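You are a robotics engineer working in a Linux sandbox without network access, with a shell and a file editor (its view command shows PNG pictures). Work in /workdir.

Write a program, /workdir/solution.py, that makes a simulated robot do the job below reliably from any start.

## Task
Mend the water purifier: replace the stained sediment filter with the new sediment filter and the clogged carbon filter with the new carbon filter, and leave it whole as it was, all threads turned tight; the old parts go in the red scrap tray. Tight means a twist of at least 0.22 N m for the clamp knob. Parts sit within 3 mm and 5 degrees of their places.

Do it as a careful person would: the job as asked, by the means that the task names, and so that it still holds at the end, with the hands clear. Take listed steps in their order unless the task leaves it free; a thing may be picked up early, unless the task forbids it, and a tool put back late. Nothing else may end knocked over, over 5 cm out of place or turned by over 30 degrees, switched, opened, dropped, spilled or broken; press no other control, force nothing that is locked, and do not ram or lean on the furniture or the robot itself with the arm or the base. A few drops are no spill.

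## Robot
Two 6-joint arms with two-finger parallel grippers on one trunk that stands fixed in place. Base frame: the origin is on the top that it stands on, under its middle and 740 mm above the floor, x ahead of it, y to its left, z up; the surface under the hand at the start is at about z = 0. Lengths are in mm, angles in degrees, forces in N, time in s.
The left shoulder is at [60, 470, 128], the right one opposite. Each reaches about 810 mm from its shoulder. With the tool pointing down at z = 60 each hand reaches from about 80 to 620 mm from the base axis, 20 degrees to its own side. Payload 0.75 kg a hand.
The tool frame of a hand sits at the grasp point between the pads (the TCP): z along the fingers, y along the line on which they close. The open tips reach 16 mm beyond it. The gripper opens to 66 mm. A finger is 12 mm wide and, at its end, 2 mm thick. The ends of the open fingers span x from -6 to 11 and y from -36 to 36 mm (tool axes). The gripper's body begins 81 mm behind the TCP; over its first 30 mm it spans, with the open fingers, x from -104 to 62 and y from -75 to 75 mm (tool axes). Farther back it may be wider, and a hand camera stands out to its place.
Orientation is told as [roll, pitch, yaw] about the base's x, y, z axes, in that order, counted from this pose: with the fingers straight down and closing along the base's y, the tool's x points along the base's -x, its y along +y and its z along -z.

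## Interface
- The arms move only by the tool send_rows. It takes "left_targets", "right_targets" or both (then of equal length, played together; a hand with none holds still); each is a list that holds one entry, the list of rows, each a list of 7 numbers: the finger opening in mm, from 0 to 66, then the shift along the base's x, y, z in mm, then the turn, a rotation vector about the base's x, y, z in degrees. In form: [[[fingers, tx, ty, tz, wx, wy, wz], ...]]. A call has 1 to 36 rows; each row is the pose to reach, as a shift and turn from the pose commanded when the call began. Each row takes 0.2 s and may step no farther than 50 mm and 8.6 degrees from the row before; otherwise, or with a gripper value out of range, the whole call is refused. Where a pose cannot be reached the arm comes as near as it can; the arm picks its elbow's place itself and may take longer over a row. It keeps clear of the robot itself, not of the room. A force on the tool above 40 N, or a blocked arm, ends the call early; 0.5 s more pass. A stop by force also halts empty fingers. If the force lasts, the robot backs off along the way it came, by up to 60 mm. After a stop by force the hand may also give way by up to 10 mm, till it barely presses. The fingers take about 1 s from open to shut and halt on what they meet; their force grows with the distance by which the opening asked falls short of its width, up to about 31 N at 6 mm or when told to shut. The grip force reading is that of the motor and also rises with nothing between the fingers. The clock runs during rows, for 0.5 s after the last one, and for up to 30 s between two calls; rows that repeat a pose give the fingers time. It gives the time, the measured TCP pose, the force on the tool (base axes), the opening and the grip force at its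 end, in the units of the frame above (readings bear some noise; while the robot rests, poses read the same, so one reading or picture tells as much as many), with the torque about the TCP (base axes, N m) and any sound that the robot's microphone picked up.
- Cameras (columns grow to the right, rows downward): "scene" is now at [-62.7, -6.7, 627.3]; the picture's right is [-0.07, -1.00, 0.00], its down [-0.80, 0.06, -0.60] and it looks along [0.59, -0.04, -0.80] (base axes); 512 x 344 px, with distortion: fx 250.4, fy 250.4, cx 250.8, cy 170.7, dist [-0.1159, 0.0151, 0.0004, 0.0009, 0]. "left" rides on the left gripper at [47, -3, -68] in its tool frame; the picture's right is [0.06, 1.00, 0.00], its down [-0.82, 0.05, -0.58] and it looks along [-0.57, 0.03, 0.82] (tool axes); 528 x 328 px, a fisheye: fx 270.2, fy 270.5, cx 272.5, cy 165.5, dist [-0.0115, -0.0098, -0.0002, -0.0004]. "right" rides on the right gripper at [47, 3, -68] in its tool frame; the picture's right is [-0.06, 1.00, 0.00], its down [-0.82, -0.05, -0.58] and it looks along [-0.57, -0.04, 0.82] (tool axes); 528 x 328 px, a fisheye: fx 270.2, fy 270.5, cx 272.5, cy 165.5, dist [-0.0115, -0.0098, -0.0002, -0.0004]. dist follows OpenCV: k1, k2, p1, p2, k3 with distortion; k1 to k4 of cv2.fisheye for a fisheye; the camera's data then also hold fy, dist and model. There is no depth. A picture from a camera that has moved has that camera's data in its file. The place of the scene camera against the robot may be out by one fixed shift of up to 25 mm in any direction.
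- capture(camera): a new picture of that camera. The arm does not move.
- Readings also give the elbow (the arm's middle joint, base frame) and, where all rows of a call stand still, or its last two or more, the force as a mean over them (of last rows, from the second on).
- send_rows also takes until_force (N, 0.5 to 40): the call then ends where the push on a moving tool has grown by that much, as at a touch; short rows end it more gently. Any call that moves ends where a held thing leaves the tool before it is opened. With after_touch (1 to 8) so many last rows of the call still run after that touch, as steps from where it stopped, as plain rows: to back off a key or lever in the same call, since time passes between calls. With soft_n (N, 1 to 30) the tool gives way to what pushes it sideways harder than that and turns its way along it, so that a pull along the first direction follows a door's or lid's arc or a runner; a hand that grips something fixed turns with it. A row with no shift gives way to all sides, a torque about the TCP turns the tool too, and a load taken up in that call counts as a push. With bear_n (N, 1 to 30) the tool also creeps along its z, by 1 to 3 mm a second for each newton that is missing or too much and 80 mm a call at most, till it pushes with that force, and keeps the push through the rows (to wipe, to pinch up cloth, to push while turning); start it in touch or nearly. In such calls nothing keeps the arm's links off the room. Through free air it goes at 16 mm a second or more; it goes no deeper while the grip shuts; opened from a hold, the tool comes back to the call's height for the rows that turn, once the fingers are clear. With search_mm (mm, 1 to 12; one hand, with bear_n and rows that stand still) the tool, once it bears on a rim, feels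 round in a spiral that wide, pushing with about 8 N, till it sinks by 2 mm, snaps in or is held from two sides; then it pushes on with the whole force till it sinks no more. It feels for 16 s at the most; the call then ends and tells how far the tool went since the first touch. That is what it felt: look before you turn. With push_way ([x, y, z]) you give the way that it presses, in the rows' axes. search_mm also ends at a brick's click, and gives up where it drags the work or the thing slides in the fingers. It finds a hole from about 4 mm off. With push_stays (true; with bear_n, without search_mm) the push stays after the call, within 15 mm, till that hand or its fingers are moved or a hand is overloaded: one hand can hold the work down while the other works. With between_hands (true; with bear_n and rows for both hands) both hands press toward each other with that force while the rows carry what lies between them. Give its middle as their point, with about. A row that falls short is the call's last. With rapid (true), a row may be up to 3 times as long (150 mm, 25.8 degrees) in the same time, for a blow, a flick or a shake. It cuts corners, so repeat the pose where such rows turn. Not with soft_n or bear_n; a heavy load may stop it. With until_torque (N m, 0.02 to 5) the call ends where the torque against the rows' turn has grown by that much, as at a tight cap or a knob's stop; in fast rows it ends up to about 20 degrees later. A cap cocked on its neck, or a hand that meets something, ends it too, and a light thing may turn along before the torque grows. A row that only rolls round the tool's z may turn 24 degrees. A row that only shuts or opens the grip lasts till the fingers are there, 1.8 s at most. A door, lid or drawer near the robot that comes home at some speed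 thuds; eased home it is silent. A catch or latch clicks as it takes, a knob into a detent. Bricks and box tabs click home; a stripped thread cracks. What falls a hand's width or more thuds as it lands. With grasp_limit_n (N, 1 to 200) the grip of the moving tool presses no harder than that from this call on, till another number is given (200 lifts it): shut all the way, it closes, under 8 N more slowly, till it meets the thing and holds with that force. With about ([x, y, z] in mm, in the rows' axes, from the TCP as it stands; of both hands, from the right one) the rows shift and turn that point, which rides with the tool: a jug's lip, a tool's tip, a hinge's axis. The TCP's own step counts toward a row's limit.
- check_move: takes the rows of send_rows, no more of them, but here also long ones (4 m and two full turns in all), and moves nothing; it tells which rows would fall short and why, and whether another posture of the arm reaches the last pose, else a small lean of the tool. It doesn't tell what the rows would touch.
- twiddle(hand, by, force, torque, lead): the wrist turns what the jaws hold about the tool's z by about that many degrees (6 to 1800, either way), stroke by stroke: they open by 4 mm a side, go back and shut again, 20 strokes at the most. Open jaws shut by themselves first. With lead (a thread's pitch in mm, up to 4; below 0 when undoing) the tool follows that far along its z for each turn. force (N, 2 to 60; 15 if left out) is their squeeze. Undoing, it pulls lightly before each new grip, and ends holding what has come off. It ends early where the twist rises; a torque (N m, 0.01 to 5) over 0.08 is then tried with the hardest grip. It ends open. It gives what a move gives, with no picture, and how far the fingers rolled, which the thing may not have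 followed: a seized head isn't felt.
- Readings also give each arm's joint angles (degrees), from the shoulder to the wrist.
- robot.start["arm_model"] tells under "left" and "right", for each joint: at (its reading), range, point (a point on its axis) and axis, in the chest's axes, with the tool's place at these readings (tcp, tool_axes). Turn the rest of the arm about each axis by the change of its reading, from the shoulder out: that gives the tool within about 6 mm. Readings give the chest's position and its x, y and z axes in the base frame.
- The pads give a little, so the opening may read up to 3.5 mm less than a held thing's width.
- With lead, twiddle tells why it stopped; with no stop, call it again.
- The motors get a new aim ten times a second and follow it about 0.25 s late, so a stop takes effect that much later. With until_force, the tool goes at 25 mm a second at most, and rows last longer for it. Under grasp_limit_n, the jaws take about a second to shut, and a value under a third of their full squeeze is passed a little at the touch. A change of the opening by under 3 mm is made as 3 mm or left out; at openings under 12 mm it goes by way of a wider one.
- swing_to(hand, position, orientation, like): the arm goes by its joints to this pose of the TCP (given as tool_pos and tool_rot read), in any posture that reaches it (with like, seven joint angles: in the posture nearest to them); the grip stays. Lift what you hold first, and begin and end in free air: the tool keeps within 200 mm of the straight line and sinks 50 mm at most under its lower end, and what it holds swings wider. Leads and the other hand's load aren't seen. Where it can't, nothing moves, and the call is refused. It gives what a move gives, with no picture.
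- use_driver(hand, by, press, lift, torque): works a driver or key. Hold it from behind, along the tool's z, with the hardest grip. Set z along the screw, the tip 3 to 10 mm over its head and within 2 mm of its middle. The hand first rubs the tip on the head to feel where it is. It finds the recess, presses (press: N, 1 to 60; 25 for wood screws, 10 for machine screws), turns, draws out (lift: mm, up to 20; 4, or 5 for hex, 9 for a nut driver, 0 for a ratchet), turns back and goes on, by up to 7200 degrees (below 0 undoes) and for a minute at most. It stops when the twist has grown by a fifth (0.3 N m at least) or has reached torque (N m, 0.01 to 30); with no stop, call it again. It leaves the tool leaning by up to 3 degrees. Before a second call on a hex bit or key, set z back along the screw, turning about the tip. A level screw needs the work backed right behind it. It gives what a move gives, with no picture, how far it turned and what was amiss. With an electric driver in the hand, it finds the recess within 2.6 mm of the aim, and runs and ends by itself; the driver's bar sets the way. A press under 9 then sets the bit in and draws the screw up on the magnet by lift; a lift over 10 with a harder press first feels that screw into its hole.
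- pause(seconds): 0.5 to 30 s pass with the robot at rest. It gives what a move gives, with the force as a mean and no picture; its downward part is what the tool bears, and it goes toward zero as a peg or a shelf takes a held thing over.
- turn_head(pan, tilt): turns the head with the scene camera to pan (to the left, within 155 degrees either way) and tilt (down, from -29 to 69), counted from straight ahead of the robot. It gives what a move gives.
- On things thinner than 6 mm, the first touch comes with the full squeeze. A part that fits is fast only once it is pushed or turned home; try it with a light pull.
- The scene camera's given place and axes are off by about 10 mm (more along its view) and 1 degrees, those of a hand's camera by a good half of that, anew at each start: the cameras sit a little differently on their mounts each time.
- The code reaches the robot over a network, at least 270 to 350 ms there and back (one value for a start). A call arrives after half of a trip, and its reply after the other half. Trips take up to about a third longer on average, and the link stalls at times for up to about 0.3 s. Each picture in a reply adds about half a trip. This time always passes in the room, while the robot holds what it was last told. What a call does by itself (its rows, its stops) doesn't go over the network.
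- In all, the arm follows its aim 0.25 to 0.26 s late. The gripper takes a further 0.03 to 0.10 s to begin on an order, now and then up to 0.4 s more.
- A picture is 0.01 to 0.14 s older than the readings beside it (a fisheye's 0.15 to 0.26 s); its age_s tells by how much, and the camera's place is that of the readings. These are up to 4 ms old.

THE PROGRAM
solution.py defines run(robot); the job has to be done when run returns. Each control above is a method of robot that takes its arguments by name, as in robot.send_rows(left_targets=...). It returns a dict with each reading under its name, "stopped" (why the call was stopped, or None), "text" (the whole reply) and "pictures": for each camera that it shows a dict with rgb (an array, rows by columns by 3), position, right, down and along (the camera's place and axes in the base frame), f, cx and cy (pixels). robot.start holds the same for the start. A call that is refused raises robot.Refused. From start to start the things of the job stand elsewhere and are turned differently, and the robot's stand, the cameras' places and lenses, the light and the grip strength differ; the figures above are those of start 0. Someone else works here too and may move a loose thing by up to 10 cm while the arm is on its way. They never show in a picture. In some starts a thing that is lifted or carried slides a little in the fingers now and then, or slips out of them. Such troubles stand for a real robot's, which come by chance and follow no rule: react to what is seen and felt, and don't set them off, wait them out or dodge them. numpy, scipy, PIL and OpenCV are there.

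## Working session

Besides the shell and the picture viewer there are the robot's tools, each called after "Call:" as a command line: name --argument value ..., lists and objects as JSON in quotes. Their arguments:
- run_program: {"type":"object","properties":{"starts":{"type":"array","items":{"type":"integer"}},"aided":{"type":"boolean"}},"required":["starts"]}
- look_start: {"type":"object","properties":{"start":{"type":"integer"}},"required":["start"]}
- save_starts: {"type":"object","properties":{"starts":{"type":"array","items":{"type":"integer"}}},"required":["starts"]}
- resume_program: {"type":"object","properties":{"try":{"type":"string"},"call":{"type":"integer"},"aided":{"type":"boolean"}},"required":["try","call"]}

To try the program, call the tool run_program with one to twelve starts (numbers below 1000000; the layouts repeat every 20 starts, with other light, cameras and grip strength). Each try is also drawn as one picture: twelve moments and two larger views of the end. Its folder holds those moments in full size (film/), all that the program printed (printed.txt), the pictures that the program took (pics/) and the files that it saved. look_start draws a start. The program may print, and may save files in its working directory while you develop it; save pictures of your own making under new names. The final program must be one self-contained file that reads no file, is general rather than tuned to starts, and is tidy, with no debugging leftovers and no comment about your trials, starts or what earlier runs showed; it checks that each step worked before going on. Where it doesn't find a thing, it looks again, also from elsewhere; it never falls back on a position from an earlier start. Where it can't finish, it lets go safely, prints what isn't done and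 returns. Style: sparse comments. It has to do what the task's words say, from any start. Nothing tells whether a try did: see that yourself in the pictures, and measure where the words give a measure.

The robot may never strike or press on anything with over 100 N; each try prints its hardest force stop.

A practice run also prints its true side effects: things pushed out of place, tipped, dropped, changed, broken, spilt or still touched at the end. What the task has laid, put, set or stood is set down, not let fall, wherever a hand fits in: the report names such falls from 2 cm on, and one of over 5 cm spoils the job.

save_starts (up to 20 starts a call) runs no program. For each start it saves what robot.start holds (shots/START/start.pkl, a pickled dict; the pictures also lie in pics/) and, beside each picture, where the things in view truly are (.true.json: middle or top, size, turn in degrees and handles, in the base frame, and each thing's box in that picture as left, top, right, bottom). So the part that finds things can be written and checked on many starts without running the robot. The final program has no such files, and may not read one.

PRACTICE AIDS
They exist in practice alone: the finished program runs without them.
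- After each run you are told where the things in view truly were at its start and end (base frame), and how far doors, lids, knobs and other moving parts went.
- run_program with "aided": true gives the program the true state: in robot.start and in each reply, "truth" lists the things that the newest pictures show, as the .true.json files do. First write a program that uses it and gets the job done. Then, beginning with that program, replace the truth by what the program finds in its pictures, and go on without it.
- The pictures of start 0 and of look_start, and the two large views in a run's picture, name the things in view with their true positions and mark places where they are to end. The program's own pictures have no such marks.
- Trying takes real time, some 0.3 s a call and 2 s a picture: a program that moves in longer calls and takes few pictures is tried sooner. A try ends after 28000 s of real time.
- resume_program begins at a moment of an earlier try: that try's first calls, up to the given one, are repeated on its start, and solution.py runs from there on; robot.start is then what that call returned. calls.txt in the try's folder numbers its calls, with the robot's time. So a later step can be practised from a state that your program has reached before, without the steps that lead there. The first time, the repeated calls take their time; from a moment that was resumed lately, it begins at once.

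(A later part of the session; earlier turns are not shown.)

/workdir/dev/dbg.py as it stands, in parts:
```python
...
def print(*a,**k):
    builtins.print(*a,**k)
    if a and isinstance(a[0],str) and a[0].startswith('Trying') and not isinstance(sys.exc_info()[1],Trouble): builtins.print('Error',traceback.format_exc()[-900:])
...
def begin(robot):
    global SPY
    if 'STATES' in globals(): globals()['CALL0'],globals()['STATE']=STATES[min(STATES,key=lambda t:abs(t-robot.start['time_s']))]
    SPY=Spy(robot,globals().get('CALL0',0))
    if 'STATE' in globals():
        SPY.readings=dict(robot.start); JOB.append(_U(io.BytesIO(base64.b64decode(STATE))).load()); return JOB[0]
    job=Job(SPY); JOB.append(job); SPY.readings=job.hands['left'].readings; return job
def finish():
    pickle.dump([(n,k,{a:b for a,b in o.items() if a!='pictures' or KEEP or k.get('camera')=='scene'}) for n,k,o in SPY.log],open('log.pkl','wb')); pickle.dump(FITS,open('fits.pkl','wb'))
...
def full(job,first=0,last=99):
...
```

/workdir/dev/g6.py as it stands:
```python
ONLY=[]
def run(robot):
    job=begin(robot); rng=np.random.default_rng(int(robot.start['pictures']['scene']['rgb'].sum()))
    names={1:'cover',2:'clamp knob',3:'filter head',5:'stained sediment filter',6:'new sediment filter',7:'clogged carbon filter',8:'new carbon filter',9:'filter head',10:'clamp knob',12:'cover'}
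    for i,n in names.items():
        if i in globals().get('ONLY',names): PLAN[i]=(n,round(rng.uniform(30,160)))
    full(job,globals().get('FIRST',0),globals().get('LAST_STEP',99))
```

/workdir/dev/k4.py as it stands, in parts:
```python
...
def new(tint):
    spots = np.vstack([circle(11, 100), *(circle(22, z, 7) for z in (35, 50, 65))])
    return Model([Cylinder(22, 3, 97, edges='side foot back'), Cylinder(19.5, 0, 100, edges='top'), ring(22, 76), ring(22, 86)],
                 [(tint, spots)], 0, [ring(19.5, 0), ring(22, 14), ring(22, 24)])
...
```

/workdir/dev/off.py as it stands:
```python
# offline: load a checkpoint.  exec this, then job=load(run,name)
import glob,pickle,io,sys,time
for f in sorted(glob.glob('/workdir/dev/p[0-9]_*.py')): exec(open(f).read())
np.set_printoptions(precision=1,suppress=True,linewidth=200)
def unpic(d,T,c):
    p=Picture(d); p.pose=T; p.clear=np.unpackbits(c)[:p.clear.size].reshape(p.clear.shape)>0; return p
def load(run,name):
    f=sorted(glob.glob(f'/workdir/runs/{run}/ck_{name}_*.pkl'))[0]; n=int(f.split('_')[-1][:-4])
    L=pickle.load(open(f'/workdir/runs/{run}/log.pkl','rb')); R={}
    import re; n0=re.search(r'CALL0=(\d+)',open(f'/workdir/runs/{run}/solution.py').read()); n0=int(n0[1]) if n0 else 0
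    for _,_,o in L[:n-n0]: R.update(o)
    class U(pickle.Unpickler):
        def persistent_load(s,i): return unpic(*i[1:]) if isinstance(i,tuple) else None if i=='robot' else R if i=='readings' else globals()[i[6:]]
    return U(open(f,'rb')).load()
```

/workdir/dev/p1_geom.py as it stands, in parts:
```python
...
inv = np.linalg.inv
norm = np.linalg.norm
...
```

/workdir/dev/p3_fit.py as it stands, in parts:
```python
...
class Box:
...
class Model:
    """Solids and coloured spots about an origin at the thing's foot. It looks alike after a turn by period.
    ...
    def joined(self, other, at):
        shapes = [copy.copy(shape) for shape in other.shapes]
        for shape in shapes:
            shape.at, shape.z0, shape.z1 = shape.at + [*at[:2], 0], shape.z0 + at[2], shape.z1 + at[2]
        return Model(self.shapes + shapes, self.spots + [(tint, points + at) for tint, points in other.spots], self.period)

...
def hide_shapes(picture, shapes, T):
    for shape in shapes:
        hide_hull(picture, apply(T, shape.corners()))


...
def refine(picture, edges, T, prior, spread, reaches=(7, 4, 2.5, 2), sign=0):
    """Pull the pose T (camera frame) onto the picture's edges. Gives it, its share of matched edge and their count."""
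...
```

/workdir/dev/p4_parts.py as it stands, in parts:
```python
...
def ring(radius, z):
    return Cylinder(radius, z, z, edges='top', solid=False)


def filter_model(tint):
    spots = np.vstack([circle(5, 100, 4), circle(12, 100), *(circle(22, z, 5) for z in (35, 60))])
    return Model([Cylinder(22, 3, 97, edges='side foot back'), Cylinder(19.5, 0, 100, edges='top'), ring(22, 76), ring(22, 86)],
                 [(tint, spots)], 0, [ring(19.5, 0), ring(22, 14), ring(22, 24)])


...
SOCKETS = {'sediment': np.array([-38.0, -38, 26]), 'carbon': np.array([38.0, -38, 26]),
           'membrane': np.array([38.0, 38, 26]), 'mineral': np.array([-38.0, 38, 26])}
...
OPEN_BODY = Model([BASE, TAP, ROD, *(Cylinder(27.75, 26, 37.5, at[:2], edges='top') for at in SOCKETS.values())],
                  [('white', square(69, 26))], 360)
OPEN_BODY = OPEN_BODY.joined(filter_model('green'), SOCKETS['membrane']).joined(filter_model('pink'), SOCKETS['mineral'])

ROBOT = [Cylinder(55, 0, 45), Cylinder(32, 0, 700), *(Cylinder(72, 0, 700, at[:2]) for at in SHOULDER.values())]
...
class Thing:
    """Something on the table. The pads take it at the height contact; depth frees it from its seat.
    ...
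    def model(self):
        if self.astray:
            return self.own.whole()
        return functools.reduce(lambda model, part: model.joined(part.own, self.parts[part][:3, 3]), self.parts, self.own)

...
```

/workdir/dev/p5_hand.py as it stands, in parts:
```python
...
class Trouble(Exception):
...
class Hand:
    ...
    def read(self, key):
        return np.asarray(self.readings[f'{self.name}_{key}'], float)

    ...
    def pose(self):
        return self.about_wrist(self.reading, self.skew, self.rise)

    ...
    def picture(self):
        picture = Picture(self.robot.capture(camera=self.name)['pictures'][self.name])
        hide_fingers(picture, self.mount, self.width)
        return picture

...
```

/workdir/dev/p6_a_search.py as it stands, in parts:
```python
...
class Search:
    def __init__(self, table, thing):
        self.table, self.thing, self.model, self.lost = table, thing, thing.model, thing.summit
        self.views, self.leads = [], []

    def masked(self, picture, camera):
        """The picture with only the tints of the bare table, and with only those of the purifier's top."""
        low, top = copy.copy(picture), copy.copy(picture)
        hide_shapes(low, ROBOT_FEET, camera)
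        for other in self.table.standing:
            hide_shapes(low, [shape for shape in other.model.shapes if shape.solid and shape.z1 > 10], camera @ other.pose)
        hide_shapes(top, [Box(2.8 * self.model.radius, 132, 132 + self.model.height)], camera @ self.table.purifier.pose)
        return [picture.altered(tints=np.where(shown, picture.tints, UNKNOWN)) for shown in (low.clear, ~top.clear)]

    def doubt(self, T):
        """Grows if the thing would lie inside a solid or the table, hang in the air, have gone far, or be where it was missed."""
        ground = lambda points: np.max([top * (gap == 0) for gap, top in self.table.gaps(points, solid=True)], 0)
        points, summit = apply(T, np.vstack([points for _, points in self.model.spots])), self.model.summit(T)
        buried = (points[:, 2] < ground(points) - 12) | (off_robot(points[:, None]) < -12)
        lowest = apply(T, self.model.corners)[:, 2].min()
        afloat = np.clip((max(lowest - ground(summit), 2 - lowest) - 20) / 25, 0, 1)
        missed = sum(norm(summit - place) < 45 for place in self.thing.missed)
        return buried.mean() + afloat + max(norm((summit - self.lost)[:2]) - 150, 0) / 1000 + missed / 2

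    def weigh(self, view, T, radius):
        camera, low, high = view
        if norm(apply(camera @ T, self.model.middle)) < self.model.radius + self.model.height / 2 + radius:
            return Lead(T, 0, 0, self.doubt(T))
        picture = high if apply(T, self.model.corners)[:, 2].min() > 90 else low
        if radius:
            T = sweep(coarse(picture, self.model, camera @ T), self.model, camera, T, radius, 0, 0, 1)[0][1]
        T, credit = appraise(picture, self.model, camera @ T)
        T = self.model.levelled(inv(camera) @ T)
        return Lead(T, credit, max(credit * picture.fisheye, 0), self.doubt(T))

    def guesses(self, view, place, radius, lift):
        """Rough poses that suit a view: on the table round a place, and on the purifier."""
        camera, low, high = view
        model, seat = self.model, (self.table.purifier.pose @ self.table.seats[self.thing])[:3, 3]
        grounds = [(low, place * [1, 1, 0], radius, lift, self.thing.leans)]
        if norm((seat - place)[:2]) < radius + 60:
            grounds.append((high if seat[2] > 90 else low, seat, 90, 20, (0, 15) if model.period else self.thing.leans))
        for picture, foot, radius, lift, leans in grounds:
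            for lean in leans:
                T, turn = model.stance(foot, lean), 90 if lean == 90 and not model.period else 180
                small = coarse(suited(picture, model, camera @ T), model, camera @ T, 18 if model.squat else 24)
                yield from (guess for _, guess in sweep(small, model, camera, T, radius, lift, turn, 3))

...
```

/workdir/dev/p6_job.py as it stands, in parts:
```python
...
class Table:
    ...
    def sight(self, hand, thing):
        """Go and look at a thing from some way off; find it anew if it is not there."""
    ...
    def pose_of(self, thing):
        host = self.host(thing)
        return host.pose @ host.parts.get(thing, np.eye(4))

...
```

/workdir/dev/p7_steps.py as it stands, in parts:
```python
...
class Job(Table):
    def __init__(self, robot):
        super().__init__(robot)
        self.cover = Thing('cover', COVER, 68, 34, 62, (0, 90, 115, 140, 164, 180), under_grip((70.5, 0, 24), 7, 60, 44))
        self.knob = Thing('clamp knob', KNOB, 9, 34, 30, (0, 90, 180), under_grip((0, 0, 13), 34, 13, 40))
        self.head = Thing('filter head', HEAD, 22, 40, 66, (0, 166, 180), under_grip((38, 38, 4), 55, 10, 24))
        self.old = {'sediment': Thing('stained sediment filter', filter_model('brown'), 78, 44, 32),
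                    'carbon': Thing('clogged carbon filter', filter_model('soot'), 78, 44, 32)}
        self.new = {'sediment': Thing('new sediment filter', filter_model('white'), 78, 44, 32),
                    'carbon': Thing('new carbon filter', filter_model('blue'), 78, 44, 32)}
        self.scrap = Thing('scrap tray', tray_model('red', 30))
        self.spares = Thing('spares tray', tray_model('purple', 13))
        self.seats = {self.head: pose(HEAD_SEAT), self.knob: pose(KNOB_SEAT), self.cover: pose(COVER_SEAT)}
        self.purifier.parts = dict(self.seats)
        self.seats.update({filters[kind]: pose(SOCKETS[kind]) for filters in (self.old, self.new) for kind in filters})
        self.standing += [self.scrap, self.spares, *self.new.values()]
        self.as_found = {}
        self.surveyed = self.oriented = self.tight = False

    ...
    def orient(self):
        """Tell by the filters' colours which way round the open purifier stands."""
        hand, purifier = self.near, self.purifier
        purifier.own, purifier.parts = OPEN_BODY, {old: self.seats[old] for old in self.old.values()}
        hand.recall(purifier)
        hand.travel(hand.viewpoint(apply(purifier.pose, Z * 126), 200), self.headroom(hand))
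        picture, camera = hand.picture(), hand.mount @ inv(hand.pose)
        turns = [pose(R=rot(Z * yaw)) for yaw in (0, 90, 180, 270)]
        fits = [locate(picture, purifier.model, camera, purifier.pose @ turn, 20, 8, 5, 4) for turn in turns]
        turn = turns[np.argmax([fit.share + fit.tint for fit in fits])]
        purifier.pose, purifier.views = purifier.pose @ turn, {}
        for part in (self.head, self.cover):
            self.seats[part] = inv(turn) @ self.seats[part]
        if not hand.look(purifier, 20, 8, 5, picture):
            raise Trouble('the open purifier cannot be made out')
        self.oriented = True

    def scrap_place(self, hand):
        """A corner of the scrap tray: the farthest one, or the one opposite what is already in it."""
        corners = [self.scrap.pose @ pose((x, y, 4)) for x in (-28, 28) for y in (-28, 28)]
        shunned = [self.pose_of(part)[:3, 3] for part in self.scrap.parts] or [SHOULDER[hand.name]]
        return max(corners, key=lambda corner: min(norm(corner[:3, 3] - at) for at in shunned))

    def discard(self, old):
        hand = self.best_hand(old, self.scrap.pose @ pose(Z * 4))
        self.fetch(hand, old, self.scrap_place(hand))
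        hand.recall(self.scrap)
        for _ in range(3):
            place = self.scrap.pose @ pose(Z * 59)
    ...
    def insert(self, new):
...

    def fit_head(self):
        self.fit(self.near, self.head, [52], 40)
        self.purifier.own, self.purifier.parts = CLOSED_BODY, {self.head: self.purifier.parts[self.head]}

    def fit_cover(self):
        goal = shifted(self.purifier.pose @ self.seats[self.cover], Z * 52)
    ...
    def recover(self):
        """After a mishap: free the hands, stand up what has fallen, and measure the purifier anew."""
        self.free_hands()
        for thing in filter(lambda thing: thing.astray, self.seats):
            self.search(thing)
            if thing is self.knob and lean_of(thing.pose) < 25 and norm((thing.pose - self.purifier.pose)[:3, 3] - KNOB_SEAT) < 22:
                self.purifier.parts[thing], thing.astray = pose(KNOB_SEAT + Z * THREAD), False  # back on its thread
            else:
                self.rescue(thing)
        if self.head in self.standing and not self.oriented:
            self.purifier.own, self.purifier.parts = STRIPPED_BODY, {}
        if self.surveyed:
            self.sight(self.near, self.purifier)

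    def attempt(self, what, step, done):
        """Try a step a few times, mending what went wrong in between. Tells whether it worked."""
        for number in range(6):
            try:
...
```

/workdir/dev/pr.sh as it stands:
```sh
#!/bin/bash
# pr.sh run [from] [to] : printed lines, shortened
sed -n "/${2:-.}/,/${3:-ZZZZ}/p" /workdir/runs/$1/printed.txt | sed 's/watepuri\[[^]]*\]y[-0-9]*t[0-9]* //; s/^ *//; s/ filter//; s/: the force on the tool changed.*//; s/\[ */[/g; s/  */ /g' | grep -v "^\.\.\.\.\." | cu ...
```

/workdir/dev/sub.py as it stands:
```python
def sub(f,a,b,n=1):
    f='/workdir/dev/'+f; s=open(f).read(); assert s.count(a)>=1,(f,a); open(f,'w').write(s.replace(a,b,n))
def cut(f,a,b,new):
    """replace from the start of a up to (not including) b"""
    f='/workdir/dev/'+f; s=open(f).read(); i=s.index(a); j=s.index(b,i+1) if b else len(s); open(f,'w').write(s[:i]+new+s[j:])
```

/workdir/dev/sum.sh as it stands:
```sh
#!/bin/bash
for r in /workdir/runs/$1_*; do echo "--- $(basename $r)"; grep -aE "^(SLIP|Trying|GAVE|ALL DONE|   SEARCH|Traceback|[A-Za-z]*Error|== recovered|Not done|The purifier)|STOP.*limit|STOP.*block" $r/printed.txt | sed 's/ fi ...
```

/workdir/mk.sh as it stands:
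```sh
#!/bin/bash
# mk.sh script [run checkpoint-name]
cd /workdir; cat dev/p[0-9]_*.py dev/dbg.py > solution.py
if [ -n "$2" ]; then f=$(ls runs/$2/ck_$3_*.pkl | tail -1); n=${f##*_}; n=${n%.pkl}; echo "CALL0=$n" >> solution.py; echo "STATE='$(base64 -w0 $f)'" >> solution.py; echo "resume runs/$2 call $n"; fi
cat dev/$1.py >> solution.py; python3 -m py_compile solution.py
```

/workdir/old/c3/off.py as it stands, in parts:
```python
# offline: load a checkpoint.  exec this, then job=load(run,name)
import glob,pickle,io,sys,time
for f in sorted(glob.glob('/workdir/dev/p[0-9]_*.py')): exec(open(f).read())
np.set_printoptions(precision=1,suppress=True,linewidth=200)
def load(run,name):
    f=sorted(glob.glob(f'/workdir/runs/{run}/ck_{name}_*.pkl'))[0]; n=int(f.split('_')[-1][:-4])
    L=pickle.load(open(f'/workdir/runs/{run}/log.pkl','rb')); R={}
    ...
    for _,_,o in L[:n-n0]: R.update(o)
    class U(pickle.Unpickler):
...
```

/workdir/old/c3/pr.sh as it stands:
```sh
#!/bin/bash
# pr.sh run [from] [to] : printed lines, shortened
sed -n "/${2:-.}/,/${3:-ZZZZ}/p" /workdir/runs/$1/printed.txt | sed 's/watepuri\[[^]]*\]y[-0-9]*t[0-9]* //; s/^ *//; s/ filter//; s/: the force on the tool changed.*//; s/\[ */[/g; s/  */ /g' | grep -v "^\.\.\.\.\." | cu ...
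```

```bash
cd /workdir && cat > /tmp/e.py <<'E'
exec(open('/workdir/dev/sub.py').read())
sub('p4_parts.py','''OPEN_BODY = OPEN_BODY.joined(filter_model('green'), SOCKETS['membrane']).joined(filter_model('pink'), SOCKETS['mineral'])
''','''FILTER_TOP = Model([ring(19.5, 100)], [], 0)
''')
cut('p7_steps.py',"        self.old = {","        self.scrap =",'''        filters = lambda **kinds: {kind: Thing(f'{state} {kind} filter', filter_model(tint), 78, 44, 32) for kind, (state, tint) in kinds.items()}
        self.old = filters(sediment=('stained', 'brown'), carbon=('clogged', 'soot'))
        self.new = filters(sediment=('new', 'white'), carbon=('new', 'blue'))
        self.kept = filters(membrane=('sound', 'green'), mineral=('sound', 'pink'))
''')
sub('p7_steps.py',"for filters in (self.old, self.new) for kind in filters})","for group in (self.old, self.new, self.kept) for kind in group})")
sub('p7_steps.py',"{filters[kind]: pose(","{group[kind]: pose(")
sub('p7_steps.py',"{old: self.seats[old] for old in self.old.values()}","{part: self.seats[part] for part in (*self.old.values(), *self.kept.values())}")
sub('p7_steps.py','''        self.oriented = True
''','''        self.oriented = True
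        self.audit(hand, picture)

    def audit(self, hand, picture):
        """Check that the filters stand straight in their sockets."""
        def share(part):
            T = hand.mount @ inv(hand.pose) @ self.pose_of(part)
            return refine(picture, FILTER_TOP.edges, T, T, [1.5, 1.5, 1, 0.01, 0.01, 0.01], (3, 2))[1]
        worst = min(self.purifier.parts, key=share)
        if share(worst) < 0.3:
            worst.pose, worst.astray = self.pose_of(worst), True
            raise Trouble(f'the {worst.name} has been knocked aside')
''')
sub('p7_steps.py','''    def fit_head(self):
''','''    def fit_head(self):
        for part in (*self.kept.values(), *self.new.values()):
            if part not in self.purifier.parts:
                self.insert(part)
''')
sub('p7_steps.py','''            self.sight(self.near, self.purifier)

    def attempt''','''            self.sight(self.near, self.purifier)
        if self.oriented and self.head not in self.purifier.parts:
            self.audit(self.near, self.near.picture())

    def attempt''')
E
python3 /tmp/e.py && cat > dev/g11.py <<'E'
def run(robot):
    job=begin(robot)
    try:
        if not hasattr(job,'kept'):
            job.kept={k:Thing(f'sound {k} filter',filter_model(t),78,44,32) for k,t in(('membrane','green'),('mineral','pink'))}
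            job.seats.update({v:pose(SOCKETS[k]) for k,v in job.kept.items()}); job.as_found={}
            globals()['likeness']=lambda *a:1; job.as_found={job.head:0,job.cover:0}
        full(job,FIRST,LAST_STEP)
    finally: finish(); print('\n'*2500)
E
(echo "FIRST=4; LAST_STEP=9"; cat dev/g11.py) > dev/g6.py; ./mk.sh g6 069_start77 s3; tail -5 dev/dbg.py
```

```text
resume runs/069_start77 call 156
            if h.grip is a.top: h.grip=b.top
            elif h.grip and h.grip is vars(a).get('under',vars(a).get('fallen')): h.grip=b.fallen
        for k in 'own contact depth leans top fallen'.split(): setattr(a,k,getattr(b,k))
    for th in (job.purifier,job.scrap,job.spares): th.own.squat=False
    for th in (job.purifier,job.scrap,job.spares,*job.seats): th.missed=getattr(th,'missed',[])
```

Call:
resume_program --try "runs/069_start77" --call 156 --aided true

```text
start 77: the program ran to its end; ended at 980 s after 144 calls; force stops 0; side effects: none; picture: runs/076_start77/film.png
truly, at the start (base frame, mm): water purifier middle [301.0, -95.0, 83.0], turned -90.0 degrees; new sediment filter middle [331.0, 284.0, 54.0], turned -81.0 degrees; new carbon filter middle [342.0, 213.0, 54.0], turned -81.0 degrees; membrane filter middle [339.0, -105.0, 76.0], turned -90.0 degrees; mineral filter middle [340.0, -29.0, 76.0], turned -90.0 degrees; purifier cover middle [301.0, -67.0, 164.0], turned -90.0 degrees; stained sediment filter middle [264.0, -29.0, 76.0], turned -90.0 degrees; clogged carbon filter middle [263.0, -105.0, 76.0], turned -90.0 degrees; scrap top [348.0, -320.0, 4.0], turned -97.0 degrees; red scrap tray middle [348.0, -320.0, 15.0], turned -97.0 degrees; purple spares tray middle [337.0, 248.0, 7.0], turned -81.0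 degrees; purifier leaflet middle [554.0, -107.0, 133.0], turned -90.0 degrees
truly, at the end (base frame, mm): water purifier middle [301.0, -95.0, 83.0], turned -90.0 degrees; new sediment filter middle [331.0, 284.0, 54.0], turned -81.0 degrees; new carbon filter middle [342.0, 213.0, 54.0], turned -81.0 degrees; membrane filter middle [344.0, -106.0, 78.0], turned -91.0 degrees; mineral filter middle [340.0, -29.0, 76.0], turned -90.0 degrees; filter head middle [10.0, -222.0, 17.0], turned 1.0 degrees; purifier cover middle [19.0, 236.0, 39.0], turned -103.0 degrees; clamp knob middle [139.0, 70.0, 11.0], turned -113.0 degrees; stained sediment filter middle [264.0, -29.0, 76.0], turned -90.0 degrees; clogged carbon filter middle [285.0, -98.0, 79.0], turned -95.0 degrees; scrap top [348.0, -320.0, 4.0], turned -97.0 degrees; red scrap tray middle [348.0, -320.0, 15.0], turned -97.0 degrees; purple spares tray middle [337.0, 248.0, 7.0], turned -81.0 degrees; blue shorts middle [461.0, 478.0, 34.0], its own corners (two of the hem, then the upper outer ends) [[471.0, 524.0, 1.0], [342.0, 515.0, 1.0], [343.0, 410.0, 6.0], [491.0, 385.0, 2.0]], the middle of its top edge [385.0, 458.0, 1.0], 18% lying open
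```

```bash
cd /workdir && W=230 dev/pr.sh 076_start77 | head -50
```

```text
look #160 r purifier ok q0.60 c0.73 1.1s [309.5 -72.9] y-89.9 d [-0.9 2.3] skew [-2.4 -1. ] rise -2.5 filthead[10, -222, 17]y1t0 puricove[19, 236, 39]y-103t0 clamknob[139, 70, 11]y-113t0
Trying to find the olds: the clogged carbon filter has been knocked aside.
== trouble done at call 160, t=402
hunt #163 12s at [271. -111. 126.] 0.00/0.00/0.0 [309. -156. 50.] l0 | 0.00/0.00/0.0 [309. -239. 50.] l0 | 0.00/0.00/0.0 [181. -201. 56.] l0 clogcarb[285, -98, 79]y-95t31
hunt #163 14s at [271. -111. 126.] 0.31/0.00/0.1 [476. -67. 49.] l28 | 0.31/0.00/0.1 [498. -100. 60.] l27 | 0.25/0.00/0.0 [459. -90. 60.] l6 clogcarb[285, -98, 79]y-95t31
hunt #166 5s at [476. -67. 102.] 0.61/0.30/0.1 [486. -60. 47.] l24 | 0.21/0.00/0.0 [459. -90. 60.] l6 | 0.30/0.00/0.1 [502. 43. 47.] l5 clogcarb[285, -98, 79]y-95t31
hunt #170 10s at [271. -111. 68.] 0.42/0.30/0.1 [486. -60. 47.] l24 | 0.54/0.27/0.3 [270. -35. 77.] l1 | 0.53/0.27/0.3 [270. -35. 76.] l1 clogcarb[285, -98, 79]y-95t31
hunt #174 7s at [433. -91. 0.] 0.71/0.30/0.1 [486. -60. 47.] l24 | 0.51/0.10/0.1 [498. 38. 39.] l7 | 0.41/0.27/0.3 [270. -35. 77.] l1 clogcarb[285, -98, 79]y-95t31
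hunt #179 10s at [498. 38. 91.] 0.33/0.30/0.1 [486. -60. 47.] l24 | 0.52/0.10/0.1 [498. 38. 39.] l7 | 0.41/0.27/0.3 [270. -35. 77.] l1 clogcarb[285, -98, 79]y-95t31
hunt #183 12s at [270. -35. 127.] 0.86/0.29/0.3 [271. -35. 76.] l2 | 0.71/0.30/0.3 [271. -37. 76.] l5 | 0.70/0.30/0.3 [271. -37. 76.] l5 clogcarb[285, -98, 79]y-95t31
hunt #185 13s at [342. -37. 135.] 1.10/0.24/0.2 [274. -38. 75.] l3 | 0.93/0.24/0.2 [274. -38. 75.] l3 | 0.94/0.23/0.2 [274. -38. 75.] l3 clogcarb[285, -98, 79]y-95t31
SEARCH #185 117s clogged carbon [273.9 -37.8 75.5] lean 177 clogcarb[285, -98, 79]y-95t31
choose left clogged carbon cost 993 spin -90 lean 140 0.8s
choose left clogged carbon cost 114 spin -70 lean 71 0.1s
choose right clogged carbon cost 915 spin 89 lean 137 0.8s
choose right clogged carbon cost 117 spin 128 lean 71 0.1s
look #188 l clogged carbon ok q0.67 c1.00 0.7s [258. -23.8 52.5] l170 d [-17.7 -20.8 22.2 -6.9 1. -3.9] clogcarb[285, -98, 79]y-95t31
choose left clogged carbon cost 371 spin -52 lean 68 0.0s
Trying to find the olds: the left hand has no way to take the clogged carbon filter.
== trouble done at call 188, t=553
hunt #191 7s at [258. -24. 105.] 0.00/0.00/0.0 [181. -201. 56.] l0 | 0.00/0.00/0.0 [181. -201. 66.] l0 | 0.00/0.00/0.0 [181. -201. 59.] l28 clogcarb[285, -98, 79]y-95t31
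hunt #191 11s at [258. -24. 105.] 0.31/0.00/0.1 [471. -101. 51.] l32 | 0.30/0.00/0.1 [473. -67. 53.] l28 | 0.30/0.00/0.1 [473. -67. 53.] l28 clogcarb[285, -98, 79]y-95t31
hunt #194 6s at [471. -101. 103.] 0.43/0.11/0.1 [527. -75. 33.] l88 | 0.49/0.25/0.4 [485. -92. 81.] l25 | 0.32/0.00/0.1 [471. -101. 51.] l32 clogcarb[285, -98, 79]y-95t31
hunt #198 6s at [527. -75. 56.] 0.59/0.25/0.4 [485. -92. 81.] l25 | 0.45/0.11/0.1 [527. -75. 33.] l88 | 0.42/0.06/0.1 [488. -76. 35.] l2 clogcarb[285, -98, 79]y-95t31
hunt #201 10s at [258. -24. 156.] 0.50/0.27/0.2 [273. -36. 75.] l3 | 0.49/0.24/0.2 [273. -36. 75.] l3 | 0.60/0.25/0.4 [485. -92. 81.] l25 clogcarb[285, -98, 79]y-95t31
hunt #204 6s at [433. -91. 0.] 0.70/0.25/0.4 [485. -92. 81.] l25 | 0.46/0.19/0.2 [274. -30. 74.] l4 | 0.47/0.11/0.1 [527. -75. 33.] l88 clogcarb[285, -98, 79]y-95t31
hunt #207 8s at [241. -99. 152.] 0.78/0.24/0.3 [271. -33. 76.] l0 | 0.69/0.19/0.2 [274. -30. 74.] l4 | 0.61/0.27/0.2 [273. -36. 75.] l3 clogcarb[285, -98, 79]y-95t31
SEARCH #207 78s clogged carbon [271. -33.3 75.8] lean 180 clogcarb[285, -98, 79]y-95t31
choose left clogged carbon cost 961 spin -82 lean 140 0.5s
choose left clogged carbon cost 91 spin -72 lean 70 0.0s
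choose right clogged carbon cost 936 spin 88 lean 140 0.5s
choose right clogged carbon cost 89 spin 64 lean 70 0.0s
look #209 r clogged carbon ok q0.59 c1.00 0.4s [271.1 -34.7 50.5] l179 d [1.1 2. 25.3 0.4 -1.1 -3.8] clogcarb[285, -98, 79]y-95t31
choose right clogged carbon cost 251 spin 67 lean 69 0.0s
Trying to find the olds: the right hand has no way to take the clogged carbon filter.
== trouble done at call 209, t=644
hunt #211 7s at [271. -35. 101.] 0.00/0.00/0.0 [181. -201. 69.] l28 | 0.00/0.00/0.0 [181. -201. 59.] l28 | 0.00/0.00/0.0 [181. -201. 56.] l0 clogcarb[285, -98, 79]y-95t31
hunt #211 10s at [271. -35. 101.] 0.36/0.00/0.1 [524. -98. 17.] l98 | 0.30/0.00/0.1 [474. -82. 48.] l31 | 0.30/0.00/0.1 [474. -82. 48.] l31 clogcarb[285, -98, 79]y-95t31
hunt #214 7s at [524. -98. 46.] 0.36/0.17/0.1 [489. -148. 41.] l2 | 0.37/0.02/0.1 [499. -92. 25.] l96 | 0.29/0.00/0.1 [492. -69. 35.] l28 clogcarb[285, -98, 79]y-95t31
hunt #218 7s at [489. -148. 92.] 0.53/0.18/0.1 [483. -150. 50.] l4 | 0.42/0.08/0.1 [485. -106. 46.] l2 | 0.36/0.09/0.2 [526. -64. 33.] l12 clogcarb[285, -98, 79]y-95t31
hunt #221 8s at [271. -35. 156.] 0.67/0.18/0.1 [483. -150. 50.] l4 | 0.56/0.14/0.1 [475. -135. 50.] l3 | 0.50/0.25/0.2 [272. -36. 75.] l3 clogcarb[285, -98, 79]y-95t31
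hunt #224 6s at [433. -91. 0.] 0.83/0.18/0.1 [483. -150. 50.] l4 | 0.57/0.14/0.1 [475. -135. 50.] l3 | 0.35/0.25/0.2 [272. -36. 75.] l3 clogcarb[285, -98, 79]y-95t31
hunt #228 6s at [492. -69. 89.] 0.86/0.18/0.1 [483. -150. 50.] l4 | 0.62/0.14/0.1 [475. -135. 50.] l3 | 0.91/0.27/0.5 [499. -67. 24.] l23 clogcarb[285, -98, 79]y-95t31
hunt #232 6s at [515. -34. 38.] 0.76/0.18/0.1 [483. -150. 50.] l4 | 0.70/0.14/0.1 [475. -135. 50.] l3 | 1.00/0.27/0.5 [499. -67. 24.] l23 clogcarb[285, -98, 79]y-95t31
solution.py:525: RuntimeWarning: Mean of empty slice.
score = 0.5 * picture.sample(picture.tints, tints[thin], apply(T, points[thin]) + offsets).mean(-1)
numpy/_core/_methods.py:136: RuntimeWarning: invalid value encountered in divide
ret = um.true_divide(
SEARCH #232 81s clogged carbon [271.1 -34.7 50.5] lean 179 clogcarb[285, -98, 79]y-95t31
Trying to find the olds: list index out of range.
```

```bash
cd /workdir && cat dev/rehunt.py; python3 - <<'E'
import cv2,numpy as np
a=[cv2.imread(f'/workdir/runs/076_start77/hunt_{n}.png') for n in (163,170,183,207)]
a=[cv2.resize(x,(792,492)) for x in a]
cv2.imwrite('/workdir/v/m.png',np.vstack([np.hstack(a[:2]),np.hstack(a[2:])]))
E
```

```text
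# replay the saved search views:  rehunt.py run ...
exec(open('/workdir/dev/off.py').read())
import re,os
def loadn(f):
    class U(pickle.Unpickler):
        def persistent_load(s,i): return unpic(*i[1:]) if isinstance(i,tuple) else None if i=='robot' else {} if i=='readings' else globals()[i[6:]]
    return U(open(f,'rb')).load()
for run in sys.argv[1:]:
    H=sorted((tuple(map(int,re.findall(r'hunt_(\d+)_(\d+)',f)[0])),f) for f in glob.glob(f'/workdir/runs/{run}/hunt_*_*.pkl'))
    C=sorted((int(f.split('_')[-1][:-4]),f) for f in glob.glob(f'/workdir/runs/{run}/ck_trouble_*.pkl')); P=open(f'/workdir/runs/{run}/printed.txt').read()
    for (n,k),f in H:
        if n<int(os.environ.get('FROM',0)): continue
        d,T,c,cam,place,r,lift,lost,name=pickle.load(open(f,'rb')); p=unpic(d,T,c)
        if k==1:
            job=loadn([g for m,g in C if m<n][-1]); th=[t for t in job.seats if t.name==name][0]; th.missed=[]; th.leans=(0,28,58,90) if th.leans==(0,28,90) else th.leans; th.astray=True; job.forget(th)
            S=Search(job,th); S.lost=lost; print(run,name,'truth',re.search(r'hunt #%d .*? (\S+\[[^\]]*\]y\S*)?$'%n,P,re.M)[1])
            if job.before is not None: p=unpic(d,T,np.packbits(Picture(d).clear)).changes(job.before)
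        t=time.time(); S.add(p,cam,place,r,lift)
        print('   #%d %.0fs'%(n,time.time()-t),' | '.join('%.2f/%.2f/%.1f %s l%.0f'%(c,b,d,apply(T,th.own.middle).round(),lean_of(T)) for T,c,b,d in S.leads[:5]),flush=True)
```

View /workdir/v/m.png

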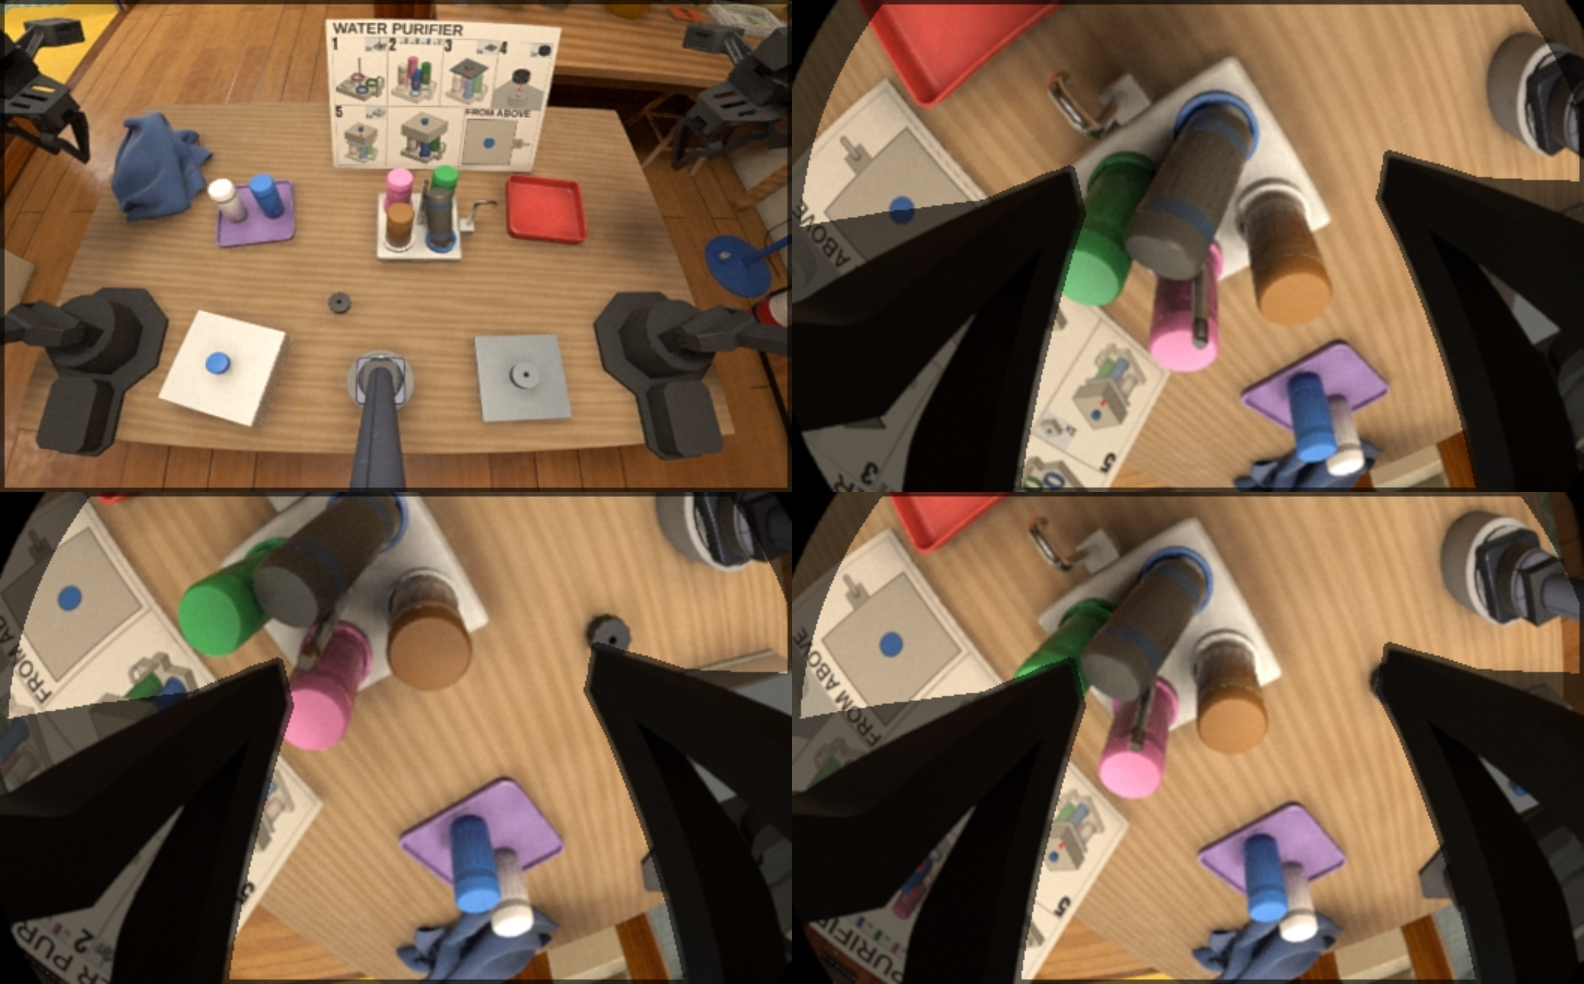

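```bash
cd /workdir && cat > /tmp/e.py <<'E'
exec(open('/workdir/dev/sub.py').read())
sub('p6_a_search.py','''        self.views, self.leads = [], []
''','''        self.seat = (table.purifier.pose @ table.seats[thing])[:3, 3]
        self.zone = Box(2.8 * self.model.radius, 132, 132 + self.model.height) if self.seat[2] > 90 else Box(110, 26, 126)
        self.views, self.leads = [], []
''')
sub('p6_a_search.py',"with only those of the purifier's top.","with only those round the thing's seat.")
sub('p6_a_search.py',"[Box(2.8 * self.model.radius, 132, 132 + self.model.height)]","[self.zone]",1) if False else None
sub('p6_a_search.py',"hide_shapes(top, [Box(2.8 * self.model.radius, 132, 132 + self.model.height)]","hide_shapes(top, [self.zone]")
sub('p6_a_search.py',"[:, 2].min() > 90 else low","[:, 2].min() > 0.68 * self.zone.z0 else low")
sub('p6_a_search.py',"top * (gap == 0)","top * (gap < 3)")
sub('p6_a_search.py',"""        model, seat = self.model, (self.table.purifier.pose @ self.table.seats[self.thing])[:3, 3]
        grounds = [""","""        model, grounds = self.model, [""")
sub('p6_a_search.py',"norm((seat - place)","norm((self.seat - place)")
sub('p6_a_search.py',"(high if seat[2] > 90 else low, seat, 90","(high, self.seat, 90")
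E
python3 /tmp/e.py; sed -n 10,40p dev/p6_a_search.py; timeout 280 python3 dev/rehunt.py 076_start77 2>&1 | head -9
```

```text
class Search:
    def __init__(self, table, thing):
        self.table, self.thing, self.model, self.lost = table, thing, thing.model, thing.summit
        self.seat = (table.purifier.pose @ table.seats[thing])[:3, 3]
        self.zone = Box(2.8 * self.model.radius, 132, 132 + self.model.height) if self.seat[2] > 90 else Box(110, 26, 126)
        self.views, self.leads = [], []

    def masked(self, picture, camera):
        """The picture with only the tints of the bare table, and with only those round the thing's seat."""
        low, top = copy.copy(picture), copy.copy(picture)
        hide_shapes(low, ROBOT_FEET, camera)
        for other in self.table.standing:
            hide_shapes(low, [shape for shape in other.model.shapes if shape.solid and shape.z1 > 10], camera @ other.pose)
        hide_shapes(top, [self.zone], camera @ self.table.purifier.pose)
        return [picture.altered(tints=np.where(shown, picture.tints, UNKNOWN)) for shown in (low.clear, ~top.clear)]

    def doubt(self, T):
        """Grows if the thing would lie inside a solid or the table, hang in the air, have gone far, or be where it was missed."""
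        ground = lambda points: np.max([top * (gap < 3) for gap, top in self.table.gaps(points, solid=True)], 0)
        points, summit = apply(T, np.vstack([points for _, points in self.model.spots])), self.model.summit(T)
        buried = (points[:, 2] < ground(points) - 12) | (off_robot(points[:, None]) < -12)
        lowest = apply(T, self.model.corners)[:, 2].min()
        afloat = np.clip((max(lowest - ground(summit), 2 - lowest) - 20) / 25, 0, 1)
        missed = sum(norm(summit - place) < 45 for place in self.thing.missed)
        return buried.mean() + afloat + max(norm((summit - self.lost)[:2]) - 150, 0) / 1000 + missed / 2

    def weigh(self, view, T, radius):
        camera, low, high = view
        if norm(apply(camera @ T, self.model.middle)) < self.model.radius + self.model.height / 2 + radius:
            return Lead(T, 0, 0, self.doubt(T))
076_start77 clogged carbon filter truth clogcarb[285, -98, 79]y-95t31
   #163 15s 0.00/0.00/0.0 [ 309. -156.   50.] l0 | 0.00/0.00/0.0 [ 309. -239.   50.] l0 | 0.00/0.00/0.0 [ 181. -201.   56.] l0 | 0.00/0.00/0.0 [ 181. -201.   66.] l0 | 0.00/0.00/0.0 [ 181. -118.   59.] l28
   #163 16s 0.39/0.00/0.1 [500. -98.  38.] l56 | 0.29/0.00/0.0 [240. -99.  99.] l30 | 0.25/0.00/0.0 [ 268. -102.   93.] l64 | 0.25/0.00/0.0 [ 268. -102.   93.] l64 | 0.31/0.00/0.1 [476. -67.  49.] l28
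   #166 7s 0.61/0.30/0.1 [486. -60.  47.] l24 | 0.29/0.00/0.0 [240. -99.  99.] l30 | 0.25/0.00/0.0 [ 268. -102.   93.] l64 | 0.25/0.00/0.0 [ 268. -102.   93.] l64 | 0.29/0.00/0.1 [500. -98.  38.] l56
   #170 14s 0.49/0.32/0.0 [ 283. -113.   94.] l32 | 0.42/0.30/0.1 [486. -60.  47.] l24 | 0.40/0.20/0.0 [ 255. -130.   89.] l2 | 0.34/0.06/0.1 [478. -99.  41.] l56 | 0.26/0.06/0.0 [284. -82.  73.] l55
   #174 8s 0.94/0.45/0.0 [ 293. -107.   79.] l32 | 0.71/0.30/0.1 [486. -60.  47.] l24 | 0.48/0.24/0.1 [ 288. -115.   83.] l53 | 0.39/0.13/0.0 [281. -86.  72.] l56 | 0.25/0.20/0.0 [ 255. -130.   89.] l2
   #179 8s 0.96/0.45/0.0 [ 293. -107.   79.] l32 | 0.48/0.24/0.1 [ 288. -115.   83.] l53 | 0.33/0.30/0.1 [486. -60.  47.] l24 | 0.41/0.13/0.0 [281. -86.  72.] l56 | 0.35/0.14/0.0 [470. -86.  58.] l58
   #183 18s 1.38/0.36/0.0 [ 294. -102.   78.] l31 | 1.23/0.45/0.0 [ 293. -107.   79.] l32 | 0.53/0.24/0.1 [ 288. -115.   83.] l53 | 0.38/0.32/0.1 [258. -70.  58.] l2 | 0.34/0.30/0.1 [486. -60.  47.] l24
   #185 22s 1.52/0.36/0.0 [ 294. -102.   78.] l31 | 1.34/0.45/0.0 [ 293. -107.   79.] l32 | 0.71/0.18/0.0 [ 291. -115.   87.] l51 | 0.44/0.32/0.1 [258. -70.  58.] l2 | 0.36/0.30/0.1 [486. -60.  47.] l24
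```

```bash
cd /workdir && ./mk.sh g6 069_start77 s3
```

```text
resume runs/069_start77 call 156
```

Call:
resume_program --try "runs/069_start77" --call 156 --aided true

```text
start 77: the program ran to its end; ended at 816 s after 83 calls; force stops 1, the hardest at 51 N; side effects: none; picture: runs/077_start77/film.png
truly, at the start (base frame, mm): water purifier middle [301.0, -95.0, 83.0], turned -90.0 degrees; new sediment filter middle [331.0, 284.0, 54.0], turned -81.0 degrees; new carbon filter middle [342.0, 213.0, 54.0], turned -81.0 degrees; membrane filter middle [339.0, -105.0, 76.0], turned -90.0 degrees; mineral filter middle [340.0, -29.0, 76.0], turned -90.0 degrees; purifier cover middle [301.0, -67.0, 164.0], turned -90.0 degrees; stained sediment filter middle [264.0, -29.0, 76.0], turned -90.0 degrees; clogged carbon filter middle [263.0, -105.0, 76.0], turned -90.0 degrees; scrap top [348.0, -320.0, 4.0], turned -97.0 degrees; red scrap tray middle [348.0, -320.0, 15.0], turned -97.0 degrees; purple spares tray middle [337.0, 248.0, 7.0], turned -81.0 degrees; purifier leaflet middle [554.0, -107.0, 133.0], turned -90.0 degrees
truly, at the end (base frame, mm): water purifier middle [296.0, -114.0, 83.0], turned -89.0 degrees; new sediment filter middle [331.0, 284.0, 54.0], turned -81.0 degrees; new carbon filter middle [342.0, 213.0, 54.0], turned -81.0 degrees; membrane filter middle [405.0, -194.0, 22.0], turned 114.0 degrees; mineral filter middle [332.0, -48.0, 76.0], turned -90.0 degrees; filter head middle [10.0, -222.0, 17.0], turned 1.0 degrees; purifier cover middle [19.0, 236.0, 39.0], turned -103.0 degrees; clamp knob middle [139.0, 70.0, 11.0], turned -113.0 degrees; stained sediment filter middle [257.0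, -49.0, 76.0], turned -88.0 degrees; clogged carbon filter middle [291.0, -115.0, 60.0], turned -76.0 degrees; scrap top [348.0, -320.0, 4.0], turned -97.0 degrees; red scrap tray middle [348.0, -320.0, 15.0], turned -97.0 degrees; purple spares tray middle [337.0, 248.0, 7.0], turned -81.0 degrees; blue shorts middle [461.0, 478.0, 34.0], its own corners (two of the hem, then the upper outer ends) [[471.0, 524.0, 1.0], [342.0, 515.0, 1.0], [343.0, 410.0, 6.0], [491.0, 385.0, 2.0]], the middle of its top edge [385.0, 458.0, 1.0], 18% lying open
```

```bash
cd /workdir && W=200 dev/pr.sh 077_start77 | grep -v "^bear" | head -36; dev/sum.sh 077
```

```text
look #160 r purifier ok q0.60 c0.75 1.1s [309.3 -72.2] y-90.0 d [-1.1 2.9] skew [-2.4 -1. ] rise -2.3 filthead[10, -222, 17]y1t0 puricove[19, 236, 39]y-103t0 clamknob[139, 70, 11]y-113t0
Trying to find the olds: the clogged carbon filter has been knocked aside.
== trouble done at call 160, t=402
hunt #163 10s at [271. -110. 126.] 0.00/0.00/0.0 [309. -148. 50.] l0 | 0.00/0.00/0.0 [309. -231. 50.] l0 | 0.00/0.00/0.0 [181. -200. 56.] l0 clogcarb[285, -98, 79]y-95t31
hunt #163 14s at [271. -110. 126.] 0.30/0.00/0.0 [239. -98. 100.] l30 | 0.30/0.00/0.0 [468. -77. 55.] l31 | 0.30/0.00/0.1 [483. -100. 58.] l28 clogcarb[285, -98, 79]y-95t31
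hunt #165 13s at [239. -98. 153.] 0.48/0.32/0.0 [286. -107. 85.] l40 | 0.50/0.27/0.0 [274. -114. 89.] l14 | 0.36/0.19/0.0 [284. -107. 78.] l33 clogcarb[285, -98, 79]y-95t31
SEARCH #165 46s clogged carbon [285.6 -106.7 85.4] lean 40 clogcarb[285, -98, 79]y-95t31
choose left clogged carbon cost 69 spin 61 lean 19 0.8s
choose left clogged carbon cost 89 spin 88 lean 38 0.1s
choose right clogged carbon cost 45 spin -49 lean 14 0.8s
choose right clogged carbon cost 59 spin -67 lean 55 0.1s
look #167 r clogged carbon ok q0.65 c0.92 0.9s [288. -107.2 83.6] l38 d [4.2 -1.7 0. -0.6 -1.6 2.4] clogcarb[285, -98, 79]y-95t31
choose right clogged carbon cost 61 spin -34 lean 2 0.8s
Trying to find the olds: the right hand has no way to take the clogged carbon filter.
== trouble done at call 167, t=461
hunt #169 10s at [288. -107. 135.] 0.00/0.00/0.0 [181. -200. 56.] l0 | 0.00/0.00/0.0 [181. -200. 66.] l0 | 0.00/0.00/0.0 [181. -118. 59.] l28 clogcarb[285, -98, 79]y-95t31
hunt #169 13s at [288. -107. 135.] 0.32/0.00/0.0 [240. -99. 99.] l29 | 0.34/0.00/0.0 [477. -100. 59.] l23 | 0.32/0.00/0.0 [470. -78. 53.] l30 clogcarb[285, -98, 79]y-95t31
hunt #171 14s at [240. -99. 152.] 0.44/0.27/0.0 [284. -109. 95.] l37 | 0.46/0.24/0.0 [276. -112. 83.] l17 | 0.41/0.23/0.0 [284. -107. 77.] l34 clogcarb[285, -98, 79]y-95t31
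hunt #174 14s at [288. -107. 68.] 0.99/0.52/0.0 [292. -102. 79.] l31 | 0.84/0.40/0.0 [287. -108. 82.] l39 | 0.79/0.39/0.0 [289. -106. 83.] l35 clogcarb[285, -98, 79]y-95t31
hunt #177 14s at [292. -102. 132.] 1.38/0.52/0.0 [292. -102. 79.] l31 | 1.35/0.52/0.0 [293. -103. 79.] l31 | 1.28/0.39/0.0 [290. -106. 83.] l34 clogcarb[285, -98, 79]y-95t31
SEARCH #177 82s clogged carbon [292.3 -102.5 79.1] lean 31 clogcarb[285, -98, 79]y-95t31
choose left clogged carbon cost 53 spin 60 lean 18 0.9s
choose left clogged carbon cost 90 spin 77 lean 47 0.1s
choose right clogged carbon cost 35 spin -70 lean 15 0.8s
choose right clogged carbon cost 86 spin -47 lean 44 0.1s
look #179 r clogged carbon ok q0.65 c0.82 1.0s [290.4 -105.3 82.7] l34 d [-6.8 -3.6 1.8 -1.8 3.1 -0. ] clogcarb[285, -98, 79]y-95t31
choose right clogged carbon cost 44 spin -68 lean 17 0.8s
look #181 r clogged carbon ok q0.71 c0.91 1.1s [291.2 -101.6 79.6] l32 d [5. 5.4 -1.4 2.5 -1.8 -3.7] clogcarb[285, -98, 79]y-95t31
look #185 r clogged carbon ok q0.74 c0.84 0.3s [291.3 -101.8 79.3] l32 d [0.3 0. -0.2 0.2 -0.2 0.7] clogcarb[285, -98, 79]y-95t31
look #187 r clogged carbon ok q0.74 c0.82 0.4s [291.3 -101.8 79.4] l32 d [0.1 -0.1 0. -0.1 -0.1 0. ] clogcarb[285, -98, 79]y-95t31
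close_in #187 t571 right [306.9 -95. 116.8] z [3.9 -15.6 -55. ] q6 72.7 F [1.7 4. -0.4] Tz -0.07 w 65.9
Trying to find the olds: the fingers did not close on the clogged carbon filter.
== trouble done at call 188, t=574
hunt #193 11s at [291. -102. 132.] 0.48/0.00/0.0 [242. -124. 81.] l29 | 0.27/0.00/0.0 [304. -163. 50.] l28 | 0.47/0.00/0.2 [253. -115. 117.] l22 clogcarb[291, -115, 60]y-76t90
hunt #193 14s at [291. -102. 132.] 0.92/0.00/0.0 [243. -123. 92.] l37 | 0.92/0.00/0.0 [242. -124. 81.] l29 | 0.99/0.00/0.2 [253. -115. 117.] l22 clogcarb[291, -115, 60]y-76t90
hunt #195 12s at [243. -123. 144.] 1.28/0.32/0.0 [273. -139. 111.] l25 | 0.88/0.19/0.0 [248. -146. 69.] l3 | 1.03/0.04/0.0 [261. -136. 102.] l23 clogcarb[291, -115, 60]y-76t90
--- 077_start77
Trying to find the olds: the clogged carbon has been knocked aside.
 SEARCH #165 46s clogged carbon [285.6 -106.7 85.4] lean 40 clogcarb[285, -98, 79]y-95t31
Trying to find the olds: the right hand has no way to take the clogged carbon.
 SEARCH #177 82s clogged carbon [292.3 -102.5 79.1] lean 31 clogcarb[285, -98, 79]y-95t31
Trying to find the olds: the fingers did not close on the clogged carbon.
 SEARCH #195 44s clogged carbon [272.5 -138.8 111.4] lean 155 clogcarb[291, -115, 60]y-76t90
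Trying to find the olds: the clogged carbon is not where it was seen.
 SEARCH #211 48s clogged carbon [276.7 -138. 117.5] lean 151 clogcarb[291, -115, 60]y-76t90
Trying to find the olds: the clogged carbon is not where it was seen.
 SEARCH #222 45s clogged carbon [276.3 -137.7 118.3] lean 151 clogcarb[291, -115, 60]y-76t90
 STOP 235 stopped in row 4 (right hand): the force on the tool passed its limit at 51 N (the readings are from after the
Trying to find the olds: the right hand met something.
GAVE UP find the olds
```

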